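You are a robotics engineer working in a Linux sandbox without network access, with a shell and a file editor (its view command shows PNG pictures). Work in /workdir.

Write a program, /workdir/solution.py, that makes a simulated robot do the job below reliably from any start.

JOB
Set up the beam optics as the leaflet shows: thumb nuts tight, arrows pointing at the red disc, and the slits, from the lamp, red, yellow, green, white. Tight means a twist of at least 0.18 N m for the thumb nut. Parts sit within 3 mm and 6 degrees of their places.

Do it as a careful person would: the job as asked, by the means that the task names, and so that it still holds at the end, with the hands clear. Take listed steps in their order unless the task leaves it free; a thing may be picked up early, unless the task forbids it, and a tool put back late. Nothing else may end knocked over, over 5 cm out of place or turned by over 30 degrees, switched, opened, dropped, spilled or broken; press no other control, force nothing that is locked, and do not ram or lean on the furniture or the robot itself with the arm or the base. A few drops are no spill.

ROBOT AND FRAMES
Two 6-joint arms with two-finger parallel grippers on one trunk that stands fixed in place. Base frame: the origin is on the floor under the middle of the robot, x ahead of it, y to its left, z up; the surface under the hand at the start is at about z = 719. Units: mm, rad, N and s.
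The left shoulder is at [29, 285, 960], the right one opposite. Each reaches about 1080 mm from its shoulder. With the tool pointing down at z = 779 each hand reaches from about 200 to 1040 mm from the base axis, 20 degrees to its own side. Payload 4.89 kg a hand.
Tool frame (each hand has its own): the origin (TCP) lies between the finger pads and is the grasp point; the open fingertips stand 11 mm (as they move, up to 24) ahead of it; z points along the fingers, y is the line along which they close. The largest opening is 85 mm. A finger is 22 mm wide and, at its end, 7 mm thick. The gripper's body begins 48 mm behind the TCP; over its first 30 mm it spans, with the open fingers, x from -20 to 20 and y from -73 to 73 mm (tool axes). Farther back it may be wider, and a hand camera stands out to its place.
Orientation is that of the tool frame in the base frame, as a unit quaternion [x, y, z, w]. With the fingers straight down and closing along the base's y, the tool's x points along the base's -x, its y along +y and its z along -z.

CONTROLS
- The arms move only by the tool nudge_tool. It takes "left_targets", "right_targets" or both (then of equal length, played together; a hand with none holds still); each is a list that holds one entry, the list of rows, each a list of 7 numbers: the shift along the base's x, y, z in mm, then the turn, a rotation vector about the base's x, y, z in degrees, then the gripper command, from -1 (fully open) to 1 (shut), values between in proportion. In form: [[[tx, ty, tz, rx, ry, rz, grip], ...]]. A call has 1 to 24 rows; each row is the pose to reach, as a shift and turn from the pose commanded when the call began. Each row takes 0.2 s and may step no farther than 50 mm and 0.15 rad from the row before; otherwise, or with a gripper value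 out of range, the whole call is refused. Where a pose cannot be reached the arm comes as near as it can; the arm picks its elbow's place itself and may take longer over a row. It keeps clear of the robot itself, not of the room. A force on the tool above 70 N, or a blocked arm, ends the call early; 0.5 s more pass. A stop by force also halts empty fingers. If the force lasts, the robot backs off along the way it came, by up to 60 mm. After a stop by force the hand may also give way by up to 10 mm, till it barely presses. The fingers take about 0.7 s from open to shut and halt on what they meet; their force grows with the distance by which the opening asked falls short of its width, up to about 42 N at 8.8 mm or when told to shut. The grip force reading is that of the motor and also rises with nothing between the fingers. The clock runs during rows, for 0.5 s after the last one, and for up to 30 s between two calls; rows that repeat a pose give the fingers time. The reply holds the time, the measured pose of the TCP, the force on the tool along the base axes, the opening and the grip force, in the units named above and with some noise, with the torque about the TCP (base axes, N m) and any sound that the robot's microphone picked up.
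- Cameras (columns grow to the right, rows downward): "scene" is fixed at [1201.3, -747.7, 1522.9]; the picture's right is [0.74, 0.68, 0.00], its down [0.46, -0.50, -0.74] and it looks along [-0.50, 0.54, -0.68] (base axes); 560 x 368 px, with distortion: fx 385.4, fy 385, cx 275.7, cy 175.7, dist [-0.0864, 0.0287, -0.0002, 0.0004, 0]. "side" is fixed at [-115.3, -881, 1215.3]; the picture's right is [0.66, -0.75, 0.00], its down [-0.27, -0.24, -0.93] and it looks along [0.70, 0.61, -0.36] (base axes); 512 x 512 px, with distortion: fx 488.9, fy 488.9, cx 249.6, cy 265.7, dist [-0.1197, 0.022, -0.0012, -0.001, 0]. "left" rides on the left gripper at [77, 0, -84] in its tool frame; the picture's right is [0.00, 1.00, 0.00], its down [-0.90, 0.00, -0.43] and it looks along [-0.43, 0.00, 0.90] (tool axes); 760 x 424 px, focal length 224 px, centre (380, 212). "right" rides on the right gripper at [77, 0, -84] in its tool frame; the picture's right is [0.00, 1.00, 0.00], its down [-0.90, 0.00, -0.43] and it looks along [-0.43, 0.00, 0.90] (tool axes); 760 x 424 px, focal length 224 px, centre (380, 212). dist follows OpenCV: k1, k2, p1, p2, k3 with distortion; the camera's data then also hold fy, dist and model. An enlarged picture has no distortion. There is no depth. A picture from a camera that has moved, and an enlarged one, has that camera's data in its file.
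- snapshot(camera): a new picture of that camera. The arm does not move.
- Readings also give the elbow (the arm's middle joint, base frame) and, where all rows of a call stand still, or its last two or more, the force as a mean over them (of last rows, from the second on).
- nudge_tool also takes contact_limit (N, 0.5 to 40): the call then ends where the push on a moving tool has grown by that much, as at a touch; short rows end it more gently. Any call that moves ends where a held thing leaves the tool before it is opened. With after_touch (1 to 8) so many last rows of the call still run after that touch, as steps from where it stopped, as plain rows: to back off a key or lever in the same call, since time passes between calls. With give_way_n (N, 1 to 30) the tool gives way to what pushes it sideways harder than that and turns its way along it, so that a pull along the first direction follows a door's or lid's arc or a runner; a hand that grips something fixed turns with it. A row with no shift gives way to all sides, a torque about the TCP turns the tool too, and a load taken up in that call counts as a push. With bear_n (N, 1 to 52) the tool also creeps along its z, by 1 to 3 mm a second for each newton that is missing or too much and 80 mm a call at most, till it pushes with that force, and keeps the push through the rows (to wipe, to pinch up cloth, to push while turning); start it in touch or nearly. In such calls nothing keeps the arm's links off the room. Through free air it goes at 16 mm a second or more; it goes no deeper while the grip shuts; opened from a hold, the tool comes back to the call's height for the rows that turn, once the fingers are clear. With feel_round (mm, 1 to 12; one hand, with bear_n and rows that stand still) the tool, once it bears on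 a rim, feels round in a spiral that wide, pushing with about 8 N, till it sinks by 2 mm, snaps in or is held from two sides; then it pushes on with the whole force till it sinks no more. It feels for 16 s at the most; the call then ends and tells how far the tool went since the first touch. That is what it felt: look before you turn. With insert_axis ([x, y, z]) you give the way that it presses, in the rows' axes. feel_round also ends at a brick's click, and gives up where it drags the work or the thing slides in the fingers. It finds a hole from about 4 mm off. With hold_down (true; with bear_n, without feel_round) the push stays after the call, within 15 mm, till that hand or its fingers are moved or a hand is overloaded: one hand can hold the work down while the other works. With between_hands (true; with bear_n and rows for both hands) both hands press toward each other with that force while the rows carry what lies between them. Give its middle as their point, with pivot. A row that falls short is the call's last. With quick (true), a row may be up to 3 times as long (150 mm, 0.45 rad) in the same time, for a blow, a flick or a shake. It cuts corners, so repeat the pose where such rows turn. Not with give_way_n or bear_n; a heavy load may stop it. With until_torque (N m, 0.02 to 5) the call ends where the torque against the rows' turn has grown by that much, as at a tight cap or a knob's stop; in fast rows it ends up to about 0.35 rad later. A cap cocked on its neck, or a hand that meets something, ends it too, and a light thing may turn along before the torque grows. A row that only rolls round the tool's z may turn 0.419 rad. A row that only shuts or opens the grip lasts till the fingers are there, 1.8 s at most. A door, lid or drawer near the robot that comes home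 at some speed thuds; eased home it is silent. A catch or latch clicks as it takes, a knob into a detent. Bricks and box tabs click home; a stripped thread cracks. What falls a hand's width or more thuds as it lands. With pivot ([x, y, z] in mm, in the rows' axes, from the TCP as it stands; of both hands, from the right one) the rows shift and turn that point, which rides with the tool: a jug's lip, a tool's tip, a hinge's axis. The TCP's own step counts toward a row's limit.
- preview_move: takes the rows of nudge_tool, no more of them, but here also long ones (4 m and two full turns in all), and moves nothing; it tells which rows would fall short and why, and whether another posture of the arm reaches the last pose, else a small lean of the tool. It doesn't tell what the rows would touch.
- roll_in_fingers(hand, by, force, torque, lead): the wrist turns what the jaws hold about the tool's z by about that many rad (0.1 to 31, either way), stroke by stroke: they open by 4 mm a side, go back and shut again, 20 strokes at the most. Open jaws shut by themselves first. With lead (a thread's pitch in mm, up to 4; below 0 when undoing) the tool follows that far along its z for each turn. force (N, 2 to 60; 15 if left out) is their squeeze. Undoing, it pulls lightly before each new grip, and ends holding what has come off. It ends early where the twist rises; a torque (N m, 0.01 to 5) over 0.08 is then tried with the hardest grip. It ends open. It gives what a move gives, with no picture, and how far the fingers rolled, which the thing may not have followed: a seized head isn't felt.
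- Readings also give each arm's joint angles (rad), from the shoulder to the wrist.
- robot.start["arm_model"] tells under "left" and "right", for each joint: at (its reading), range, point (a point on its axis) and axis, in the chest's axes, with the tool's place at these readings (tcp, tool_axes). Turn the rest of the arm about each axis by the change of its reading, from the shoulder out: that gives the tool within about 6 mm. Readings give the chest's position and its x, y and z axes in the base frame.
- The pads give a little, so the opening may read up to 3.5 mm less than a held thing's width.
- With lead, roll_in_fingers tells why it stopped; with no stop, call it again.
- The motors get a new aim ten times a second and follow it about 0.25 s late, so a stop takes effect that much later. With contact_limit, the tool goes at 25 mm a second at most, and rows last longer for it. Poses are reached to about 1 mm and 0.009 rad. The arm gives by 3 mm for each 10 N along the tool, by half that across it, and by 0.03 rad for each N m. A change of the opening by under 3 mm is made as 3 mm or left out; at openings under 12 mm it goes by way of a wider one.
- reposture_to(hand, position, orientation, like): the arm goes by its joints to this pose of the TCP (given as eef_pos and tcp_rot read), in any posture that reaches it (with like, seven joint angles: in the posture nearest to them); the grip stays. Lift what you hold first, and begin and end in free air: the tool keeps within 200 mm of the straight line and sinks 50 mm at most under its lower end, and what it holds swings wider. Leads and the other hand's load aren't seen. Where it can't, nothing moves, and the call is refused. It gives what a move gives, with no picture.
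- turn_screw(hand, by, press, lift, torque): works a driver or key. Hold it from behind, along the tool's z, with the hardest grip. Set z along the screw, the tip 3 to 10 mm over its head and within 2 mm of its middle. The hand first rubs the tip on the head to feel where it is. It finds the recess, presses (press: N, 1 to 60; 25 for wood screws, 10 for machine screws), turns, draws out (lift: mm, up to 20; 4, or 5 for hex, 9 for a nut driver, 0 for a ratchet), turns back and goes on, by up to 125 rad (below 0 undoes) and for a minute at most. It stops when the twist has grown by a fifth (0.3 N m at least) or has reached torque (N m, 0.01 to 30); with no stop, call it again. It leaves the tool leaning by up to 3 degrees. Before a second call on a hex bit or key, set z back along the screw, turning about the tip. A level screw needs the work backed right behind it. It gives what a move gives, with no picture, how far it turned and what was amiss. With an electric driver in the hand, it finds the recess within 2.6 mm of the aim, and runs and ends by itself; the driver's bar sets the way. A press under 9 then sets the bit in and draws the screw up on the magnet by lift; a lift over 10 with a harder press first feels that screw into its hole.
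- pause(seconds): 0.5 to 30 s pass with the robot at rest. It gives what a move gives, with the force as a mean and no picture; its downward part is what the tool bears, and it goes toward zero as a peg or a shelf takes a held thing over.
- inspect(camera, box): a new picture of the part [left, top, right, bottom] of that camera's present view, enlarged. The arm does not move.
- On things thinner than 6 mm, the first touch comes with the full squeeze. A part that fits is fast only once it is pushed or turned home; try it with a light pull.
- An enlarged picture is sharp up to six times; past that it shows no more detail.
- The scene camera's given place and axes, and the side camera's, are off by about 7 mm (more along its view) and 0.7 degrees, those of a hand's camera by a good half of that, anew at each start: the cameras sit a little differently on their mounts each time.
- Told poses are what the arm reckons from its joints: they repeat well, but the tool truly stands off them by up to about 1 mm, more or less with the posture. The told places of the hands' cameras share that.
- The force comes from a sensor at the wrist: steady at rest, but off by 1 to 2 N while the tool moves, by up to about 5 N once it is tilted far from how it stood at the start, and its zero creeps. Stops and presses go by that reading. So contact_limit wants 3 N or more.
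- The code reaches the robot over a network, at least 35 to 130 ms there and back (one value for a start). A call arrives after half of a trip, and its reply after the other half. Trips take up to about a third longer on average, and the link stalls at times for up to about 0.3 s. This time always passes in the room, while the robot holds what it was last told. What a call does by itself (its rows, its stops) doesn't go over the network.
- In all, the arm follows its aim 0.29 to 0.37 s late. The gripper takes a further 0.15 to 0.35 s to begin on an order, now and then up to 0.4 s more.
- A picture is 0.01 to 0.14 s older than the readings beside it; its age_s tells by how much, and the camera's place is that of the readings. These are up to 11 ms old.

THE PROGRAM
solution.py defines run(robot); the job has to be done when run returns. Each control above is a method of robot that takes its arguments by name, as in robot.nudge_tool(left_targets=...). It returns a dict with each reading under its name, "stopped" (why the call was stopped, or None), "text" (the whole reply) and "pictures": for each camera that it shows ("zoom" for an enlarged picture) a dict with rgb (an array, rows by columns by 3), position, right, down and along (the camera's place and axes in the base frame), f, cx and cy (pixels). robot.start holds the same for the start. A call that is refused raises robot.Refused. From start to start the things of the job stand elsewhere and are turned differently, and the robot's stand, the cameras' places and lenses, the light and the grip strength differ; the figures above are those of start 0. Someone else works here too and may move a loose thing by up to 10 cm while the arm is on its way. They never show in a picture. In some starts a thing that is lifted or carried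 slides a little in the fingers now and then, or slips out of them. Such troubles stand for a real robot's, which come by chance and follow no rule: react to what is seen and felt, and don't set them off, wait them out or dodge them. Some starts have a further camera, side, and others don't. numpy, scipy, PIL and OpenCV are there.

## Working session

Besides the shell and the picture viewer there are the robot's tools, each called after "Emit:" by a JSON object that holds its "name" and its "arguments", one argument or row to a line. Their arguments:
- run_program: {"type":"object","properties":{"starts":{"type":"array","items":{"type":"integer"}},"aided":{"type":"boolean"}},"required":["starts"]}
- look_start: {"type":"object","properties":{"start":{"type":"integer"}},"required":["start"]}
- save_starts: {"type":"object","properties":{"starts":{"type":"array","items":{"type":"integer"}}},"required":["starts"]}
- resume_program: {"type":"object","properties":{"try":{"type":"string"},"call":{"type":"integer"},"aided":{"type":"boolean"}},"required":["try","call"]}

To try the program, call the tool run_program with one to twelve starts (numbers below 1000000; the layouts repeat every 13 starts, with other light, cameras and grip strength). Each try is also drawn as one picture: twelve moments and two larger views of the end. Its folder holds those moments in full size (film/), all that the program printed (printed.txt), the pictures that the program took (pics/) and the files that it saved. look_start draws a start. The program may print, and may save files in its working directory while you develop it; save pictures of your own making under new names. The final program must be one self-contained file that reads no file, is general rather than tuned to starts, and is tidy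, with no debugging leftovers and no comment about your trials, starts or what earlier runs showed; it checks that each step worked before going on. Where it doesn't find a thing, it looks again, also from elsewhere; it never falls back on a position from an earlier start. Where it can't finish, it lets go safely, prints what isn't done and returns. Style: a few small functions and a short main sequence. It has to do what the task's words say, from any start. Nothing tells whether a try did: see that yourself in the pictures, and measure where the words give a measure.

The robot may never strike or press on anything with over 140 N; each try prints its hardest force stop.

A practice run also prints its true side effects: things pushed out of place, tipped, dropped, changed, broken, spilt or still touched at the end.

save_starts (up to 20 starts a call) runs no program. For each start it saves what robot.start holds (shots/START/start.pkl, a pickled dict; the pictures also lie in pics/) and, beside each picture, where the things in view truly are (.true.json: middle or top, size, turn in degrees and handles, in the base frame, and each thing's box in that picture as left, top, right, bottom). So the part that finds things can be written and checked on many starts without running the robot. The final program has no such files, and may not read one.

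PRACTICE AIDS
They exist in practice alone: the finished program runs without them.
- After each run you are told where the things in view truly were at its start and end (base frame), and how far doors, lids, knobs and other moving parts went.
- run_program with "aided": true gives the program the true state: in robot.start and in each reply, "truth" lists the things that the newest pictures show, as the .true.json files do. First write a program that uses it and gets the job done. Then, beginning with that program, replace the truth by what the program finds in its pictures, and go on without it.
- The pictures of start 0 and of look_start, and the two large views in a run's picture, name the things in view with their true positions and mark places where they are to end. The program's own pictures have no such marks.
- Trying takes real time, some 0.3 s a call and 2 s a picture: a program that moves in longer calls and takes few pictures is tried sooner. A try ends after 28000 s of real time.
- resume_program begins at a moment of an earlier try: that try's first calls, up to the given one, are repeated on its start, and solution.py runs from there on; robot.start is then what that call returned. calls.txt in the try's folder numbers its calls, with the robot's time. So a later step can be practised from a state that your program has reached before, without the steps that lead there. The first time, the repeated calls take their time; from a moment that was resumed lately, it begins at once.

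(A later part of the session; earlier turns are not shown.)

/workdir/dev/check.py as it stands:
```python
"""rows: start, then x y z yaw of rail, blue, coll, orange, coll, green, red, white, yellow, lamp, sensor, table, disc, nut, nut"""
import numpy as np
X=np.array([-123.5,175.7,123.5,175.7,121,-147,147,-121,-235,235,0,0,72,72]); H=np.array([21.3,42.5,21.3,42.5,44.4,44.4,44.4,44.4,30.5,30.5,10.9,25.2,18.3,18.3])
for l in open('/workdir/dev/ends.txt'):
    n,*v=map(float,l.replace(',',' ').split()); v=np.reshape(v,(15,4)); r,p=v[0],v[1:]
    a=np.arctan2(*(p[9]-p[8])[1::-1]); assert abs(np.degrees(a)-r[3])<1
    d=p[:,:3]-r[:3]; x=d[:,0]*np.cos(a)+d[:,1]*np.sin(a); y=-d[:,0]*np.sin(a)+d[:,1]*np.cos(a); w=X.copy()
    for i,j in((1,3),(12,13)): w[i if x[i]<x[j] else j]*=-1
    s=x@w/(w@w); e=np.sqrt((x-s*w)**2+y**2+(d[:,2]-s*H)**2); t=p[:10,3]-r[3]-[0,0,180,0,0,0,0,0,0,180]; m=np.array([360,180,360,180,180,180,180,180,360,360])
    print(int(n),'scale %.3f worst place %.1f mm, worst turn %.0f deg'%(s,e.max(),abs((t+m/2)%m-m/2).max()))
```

View /workdir/runs/037_start2038/film.png

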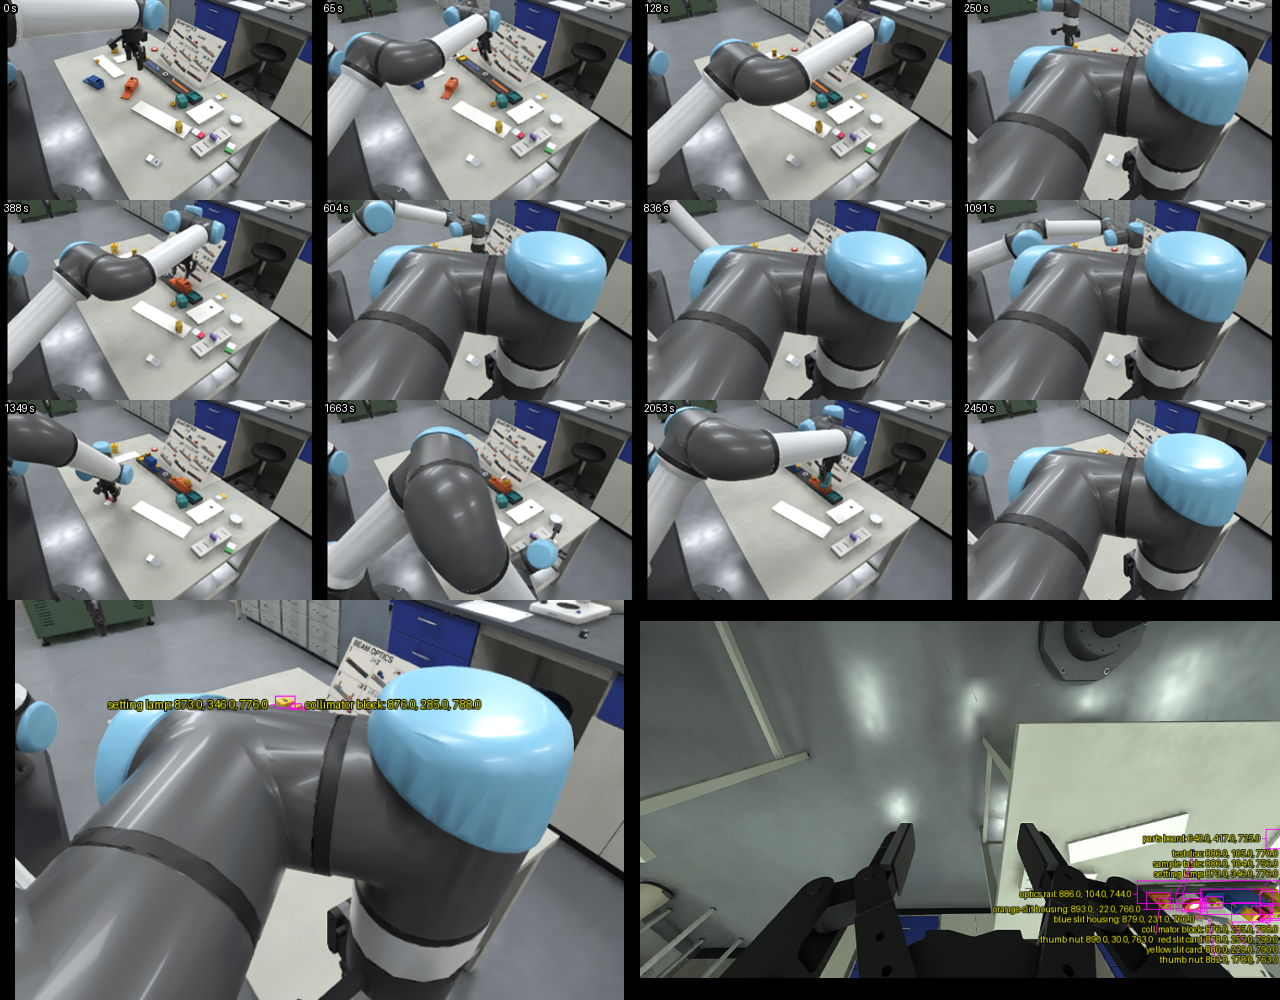

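```bash
cd /workdir && ls -la runs/037_start2038; ls runs/037_start2038/pics | wc -l; ls runs/037_start2038/pics | tail -n 8; ls runs/037_*/pics | grep -c true; tail -n 4 runs/037_start2038/calls.txt | cut -c1-200; python3 dev/check.py
```

```text
total 1568
drwxr-xr-x   4 agent agent    4096 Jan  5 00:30 .
drwxr-xr-x 135 agent agent    4096 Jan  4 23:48 ..
-rw-r--r--   1 agent agent   22882 Jan  1  1970 calls.txt
drwxr-xr-x   2 agent agent    4096 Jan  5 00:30 film
-rw-r--r--   1 agent agent 1462954 Jan  1  1970 film.png
drwxr-xr-x   2 agent agent   20480 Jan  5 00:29 pics
-rw-r--r--   1 agent agent     270 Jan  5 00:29 printed.txt
-rw-r--r--   1 agent agent   74765 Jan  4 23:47 solution.py
564
985_zoom.json
985_zoom.png
992_zoom.json
992_zoom.png
994_zoom.json
994_zoom.png
998_zoom.json
998_zoom.png
0
1009 2438.3 s inspect
1010 2442.5 s nudge_tool
1011 2442.6 s inspect
1012 2449.8 s nudge_tool
2032 scale 1.064 worst place 1.5 mm, worst turn 1 deg
2033 scale 0.984 worst place 1.0 mm, worst turn 1 deg
2034 scale 0.956 worst place 1.8 mm, worst turn 1 deg
2035 scale 0.931 worst place 1.1 mm, worst turn 1 deg
2036 scale 1.046 worst place 1.1 mm, worst turn 0 deg
2042 scale 0.959 worst place 1.5 mm, worst turn 0 deg
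```

Emit:
{"name": "run_program", "arguments": {
  "starts": [2044,2050,2051,2052]
}}

```text
start 2044: the program ran to its end; ended at 1831 s after 783 calls; force stops 0; side effects: none; picture: runs/038_start2044/film.png
truly, at the start (base frame, mm): optics rail middle [862.0, -112.0, 743.0], turned -95.0 degrees; blue slit housing middle [701.0, -97.0, 743.0], turned 45.0 degrees; collimator block middle [585.0, -191.0, 744.0], turned -94.0 degrees; orange slit housing middle [756.0, -268.0, 750.0], turned 101.0 degrees; collimator block middle [598.0, -100.0, 744.0], turned -124.0 degrees; green slit card middle [570.0, -560.0, 726.0], turned -29.0 degrees; red slit card middle [495.0, -233.0, 726.0], turned 7.0 degrees; white slit card middle [830.0, -572.0, 726.0], turned 98.0 degrees; yellow slit card middle [840.0, -678.0, 726.0], turned 37.0 degrees; setting lamp middle [886.0, 218.0, 759.0], turned 160.0 degrees; light sensor middle [551.0, -478.0, 750.0], turned -135.0 degrees; sample table middle [971.0, -530.0, 732.0], turned 73.0 degrees; test disc middle [984.0, 166.0, 726.0], turned -35.0 degrees; thumb nut middle [773.0, 10.0, 731.0], turned 165.0 degrees; thumb nut middle [509.0, -368.0, 731.0], turned -126.0 degrees; parts board middle [688.0, -375.0, 725.0], turned -96.0 degrees
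truly, at the end (base frame, mm): optics rail middle [861.0, -112.0, 743.0], turned -95.0 degrees; blue slit housing middle [872.0, 3.0, 763.0], turned -95.0 degrees; collimator block middle [846.0, -275.0, 782.0], turned -95.0 degrees; orange slit housing middle [850.0, -226.0, 763.0], turned 85.0 degrees; collimator block middle [876.0, 51.0, 782.0], turned -95.0 degrees; green slit card middle [851.0, -224.0, 784.0], turned -95.0 degrees; red slit card middle [873.0, 25.0, 784.0], turned 85.0 degrees; white slit card middle [848.0, -248.0, 784.0], turned -95.0 degrees; yellow slit card middle [871.0, 0.0, 784.0], turned 85.0 degrees; setting lamp middle [881.0, 107.0, 771.0], turned -95.0 degrees; light sensor middle [841.0, -330.0, 771.0], turned 85.0 degrees; sample table middle [861.0, -112.0, 753.0], turned 92.0 degrees; test disc middle [861.0, -112.0, 766.0], turned -9.0 degrees; thumb nut middle [867.0, -45.0, 760.0], turned 100.0 degrees; thumb nut middle [855.0, -178.0, 760.0], turned -127.0 degrees; purple slit card middle [707.0, -597.0, 751.0], turned -4.0 degrees
The thumb nut of the blue housing stood 0.27 N m.
The thumb nut of the orange housing stood 0.27 N m.
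The beam optics are set up.

start 2050: the program ran to its end; ended at 1871 s after 830 calls; force stops 0; side effects: none; picture: runs/038_start2050/film.png
truly, at the start (base frame, mm): optics rail middle [865.0, 136.0, 743.0], turned -88.0 degrees; blue slit housing middle [609.0, 379.0, 753.0], turned -42.0 degrees; collimator block middle [732.0, 232.0, 744.0], turned 130.0 degrees; orange slit housing middle [679.0, -259.0, 753.0], turned 110.0 degrees; collimator block middle [677.0, 160.0, 744.0], turned 88.0 degrees; green slit card middle [578.0, -180.0, 726.0], turned 86.0 degrees; red slit card middle [757.0, -462.0, 726.0], turned -167.0 degrees; white slit card middle [601.0, -373.0, 726.0], turned -129.0 degrees; yellow slit card middle [494.0, -200.0, 726.0], turned 22.0 degrees; setting lamp middle [936.0, 598.0, 750.0], turned -153.0 degrees; light sensor middle [791.0, -22.0, 750.0], turned -118.0 degrees; sample table middle [1091.0, -221.0, 732.0], turned -128.0 degrees; test disc middle [1057.0, 408.0, 726.0], turned -108.0 degrees; thumb nut middle [755.0, 313.0, 731.0], turned 72.0 degrees; thumb nut middle [737.0, 129.0, 731.0], turned -55.0 degrees; parts board middle [710.0, -170.0, 725.0], turned -88.0 degrees
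truly, at the end (base frame, mm): optics rail middle [865.0, 136.0, 743.0], turned -88.0 degrees; blue slit housing middle [862.0, 252.0, 763.0], turned -88.0 degrees; collimator block middle [870.0, -30.0, 783.0], turned 93.0 degrees; orange slit housing middle [869.0, 19.0, 763.0], turned 92.0 degrees; collimator block middle [860.0, 302.0, 783.0], turned 92.0 degrees; green slit card middle [869.0, 21.0, 785.0], turned -88.0 degrees; red slit card middle [861.0, 275.0, 785.0], turned 92.0 degrees; white slit card middle [870.0, -3.0, 785.0], turned 92.0 degrees; yellow slit card middle [862.0, 250.0, 785.0], turned 92.0 degrees; setting lamp middle [859.0, 358.0, 771.0], turned -89.0 degrees; light sensor middle [872.0, -86.0, 771.0], turned 92.0 degrees; sample table middle [865.0, 136.0, 753.0], turned 101.0 degrees; test disc middle [864.0, 136.0, 767.0], turned -76.0 degrees; thumb nut middle [863.0, 204.0, 760.0], turned -8.0 degrees; thumb nut middle [867.0, 68.0, 760.0], turned -119.0 degrees; parts board middle [611.0, 385.0, 725.0], turned -100.0 degrees
The thumb nut of the blue housing stood 0.29 N m.
The thumb nut of the orange housing stood 0.28 N m.
The white slit card: it slipped out of the fingers.
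The sample table: it slipped out of the fingers.
The beam optics are set up.

start 2051: the program ran to its end; ended at 2153 s after 865 calls; force stops 0; side effects: none; picture: runs/038_start2051/film.png
truly, at the start (base frame, mm): optics rail middle [886.0, 104.0, 744.0], turned -87.0 degrees; blue slit housing middle [503.0, 286.0, 745.0], turned 110.0 degrees; collimator block middle [853.0, 429.0, 755.0], turned 71.0 degrees; orange slit housing middle [650.0, 110.0, 745.0], turned -142.0 degrees; collimator block middle [696.0, -264.0, 756.0], turned -18.0 degrees; green slit card middle [823.0, -454.0, 726.0], turned -160.0 degrees; red slit card middle [762.0, -321.0, 726.0], turned -79.0 degrees; white slit card middle [524.0, -327.0, 726.0], turned 115.0 degrees; yellow slit card middle [1035.0, -203.0, 726.0], turned -12.0 degrees; setting lamp middle [770.0, 571.0, 752.0], turned -121.0 degrees; light sensor middle [822.0, -128.0, 743.0], turned 165.0 degrees; sample table middle [963.0, -364.0, 733.0], turned 176.0 degrees; test disc middle [1029.0, 443.0, 726.0], turned 130.0 degrees; thumb nut middle [603.0, 484.0, 741.0], turned -43.0 degrees; thumb nut middle [777.0, -115.0, 731.0], turned -79.0 degrees; parts board middle [649.0, 417.0, 725.0], turned -84.0 degrees
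truly, at the end (base frame, mm): optics rail middle [883.0, 104.0, 744.0], turned -87.0 degrees; blue slit housing middle [877.0, 232.0, 766.0], turned -88.0 degrees; collimator block middle [891.0, -77.0, 788.0], turned 92.0 degrees; orange slit housing middle [888.0, -24.0, 766.0], turned 92.0 degrees; collimator block middle [875.0, 285.0, 788.0], turned 92.0 degrees; green slit card middle [888.0, -21.0, 790.0], turned -88.0 degrees; red slit card middle [876.0, 256.0, 790.0], turned 92.0 degrees; white slit card middle [889.0, -48.0, 790.0], turned 92.0 degrees; yellow slit card middle [878.0, 229.0, 790.0], turned 92.0 degrees; setting lamp middle [872.0, 346.0, 776.0], turned -89.0 degrees; light sensor middle [893.0, -138.0, 776.0], turned 93.0 degrees; sample table middle [883.0, 104.0, 756.0], turned -124.0 degrees; test disc middle [882.0, 104.0, 770.0], turned 104.0 degrees; thumb nut middle [886.0, 30.0, 763.0], turned 139.0 degrees; thumb nut middle [879.0, 178.0, 763.0], turned 53.0 degrees; parts board middle [649.0, 417.0, 725.0], turned -84.0 degrees
The thumb nut of the blue housing stood 0.34 N m.
The thumb nut of the orange housing stood 0.35 N m.
The green slit card: the rail was not where it had been.
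The beam optics are set up.

start 2052: the program ran to its end; ended at 1901 s after 816 calls; force stops 0; side effects: none; picture: runs/038_start2052/film.png
truly, at the start (base frame, mm): optics rail middle [888.0, 38.0, 744.0], turned -85.0 degrees; blue slit housing middle [717.0, 20.0, 744.0], turned 102.0 degrees; collimator block middle [775.0, 70.0, 745.0], turned -156.0 degrees; orange slit housing middle [555.0, -161.0, 744.0], turned 73.0 degrees; collimator block middle [795.0, -81.0, 745.0], turned -110.0 degrees; green slit card middle [572.0, -444.0, 726.0], turned -101.0 degrees; red slit card middle [529.0, -309.0, 726.0], turned 180.0 degrees; white slit card middle [1020.0, -352.0, 726.0], turned -102.0 degrees; yellow slit card middle [905.0, -395.0, 726.0], turned -65.0 degrees; setting lamp middle [782.0, 359.0, 752.0], turned 89.0 degrees; light sensor middle [785.0, -266.0, 758.0], turned 66.0 degrees; sample table middle [1048.0, -220.0, 733.0], turned -162.0 degrees; test disc middle [911.0, 398.0, 736.0], turned 4.0 degrees; thumb nut middle [677.0, 239.0, 741.0], turned 66.0 degrees; thumb nut middle [635.0, -2.0, 731.0], turned -106.0 degrees; parts board middle [717.0, -233.0, 725.0], turned -85.0 degrees
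truly, at the end (base frame, mm): optics rail middle [888.0, 38.0, 744.0], turned -85.0 degrees; blue slit housing middle [877.0, 165.0, 766.0], turned -85.0 degrees; collimator block middle [872.0, 218.0, 788.0], turned -85.0 degrees; orange slit housing middle [898.0, -88.0, 766.0], turned 95.0 degrees; collimator block middle [903.0, -142.0, 788.0], turned -86.0 degrees; green slit card middle [898.0, -85.0, 790.0], turned 95.0 degrees; red slit card middle [875.0, 189.0, 790.0], turned 95.0 degrees; white slit card middle [900.0, -112.0, 790.0], turned -85.0 degrees; yellow slit card middle [877.0, 162.0, 790.0], turned 95.0 degrees; setting lamp middle [868.0, 280.0, 775.0], turned -85.0 degrees; light sensor middle [908.0, -202.0, 775.0], turned 95.0 degrees; sample table middle [887.0, 38.0, 755.0], turned -162.0 degrees; test disc middle [887.0, 39.0, 770.0], turned -28.0 degrees; thumb nut middle [894.0, -35.0, 763.0], turned 100.0 degrees; thumb nut middle [881.0, 112.0, 763.0], turned -125.0 degrees
The thumb nut of the blue housing: it was no longer there.
The thumb nut of the blue housing stood 0.30 N m.
The thumb nut of the orange housing stood 0.30 N m.
The beam optics are set up.
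```

```bash
cd /workdir && cat >> dev/ends.txt <<'E'
2044 861 -112 743 -95,872 3 763 -95,846 -275 782 -95,850 -226 763 85,876 51 782 -95,851 -224 784 -95,873 25 784 85,848 -248 784 -95,871 0 784 85,881 107 771 -95,841 -330 771 85,861 -112 753 0,861 -112 766 0,867 -45 760 0,855 -178 760 0
2050 865 136 743 -88,862 252 763 -88,870 -30 783 93,869 19 763 92,860 302 783 92,869 21 785 -88,861 275 785 92,870 -3 785 92,862 250 785 92,859 358 771 -89,872 -86 771 92,865 136 753 0,864 136 767 0,863 204 760 0,867 68 760 0
2051 883 104 744 -87,877 232 766 -88,891 -77 788 92,888 -24 766 92,875 285 788 92,888 -21 790 -88,876 256 790 92,889 -48 790 92,878 229 790 92,872 346 776 -89,893 -138 776 93,883 104 756 0,882 104 770 0,886 30 763 0,879 178 763 0
2052 888 38 744 -85,877 165 766 -85,872 218 788 -85,898 -88 766 95,903 -142 788 -86,898 -85 790 95,875 189 790 95,900 -112 790 -85,877 162 790 95,868 280 775 -85,908 -202 775 95,887 38 755 0,887 39 770 0,894 -35 763 0,881 112 763 0
E
python3 dev/check.py; cmp solution.py final_v4.py && echo same
for p in "slipped out" "no longer there" "not where it had been" "are set up"; do echo "$p: $(grep -l "$p" runs/03[678]_*/printed.txt | wc -l) tries, $(cat runs/03[678]_*/printed.txt | grep -c "$p") times"; done; cat runs/03[678]_*/printed.txt | grep -o "stood [0-9.]*" | sort | sed -n '1p;$p'
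```

```text
2032 scale 1.064 worst place 1.5 mm, worst turn 1 deg
2033 scale 0.984 worst place 1.0 mm, worst turn 1 deg
2034 scale 0.956 worst place 1.8 mm, worst turn 1 deg
2035 scale 0.931 worst place 1.1 mm, worst turn 1 deg
2036 scale 1.046 worst place 1.1 mm, worst turn 0 deg
2042 scale 0.959 worst place 1.5 mm, worst turn 0 deg
2044 scale 0.932 worst place 1.0 mm, worst turn 0 deg
2050 scale 0.945 worst place 1.0 mm, worst turn 1 deg
2051 scale 1.032 worst place 1.0 mm, worst turn 2 deg
2052 scale 1.028 worst place 1.4 mm, worst turn 1 deg
same
slipped out: 9 tries, 10 times
no longer there: 6 tries, 6 times
not where it had been: 1 tries, 1 times
are set up: 16 tries, 16 times
stood 0.25
stood 0.39
```

View /workdir/runs/038_start2051/film.png

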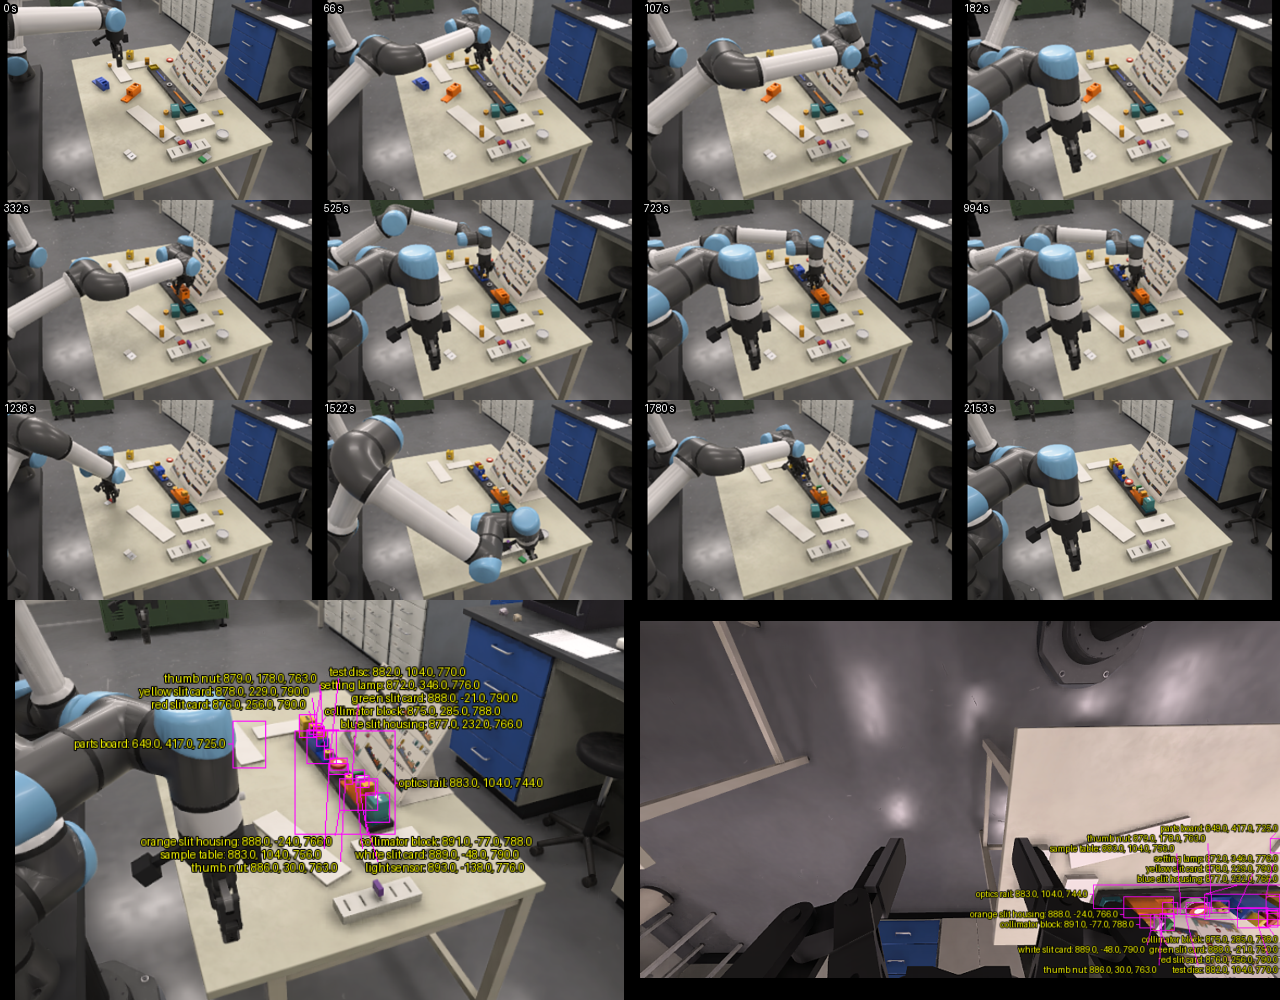

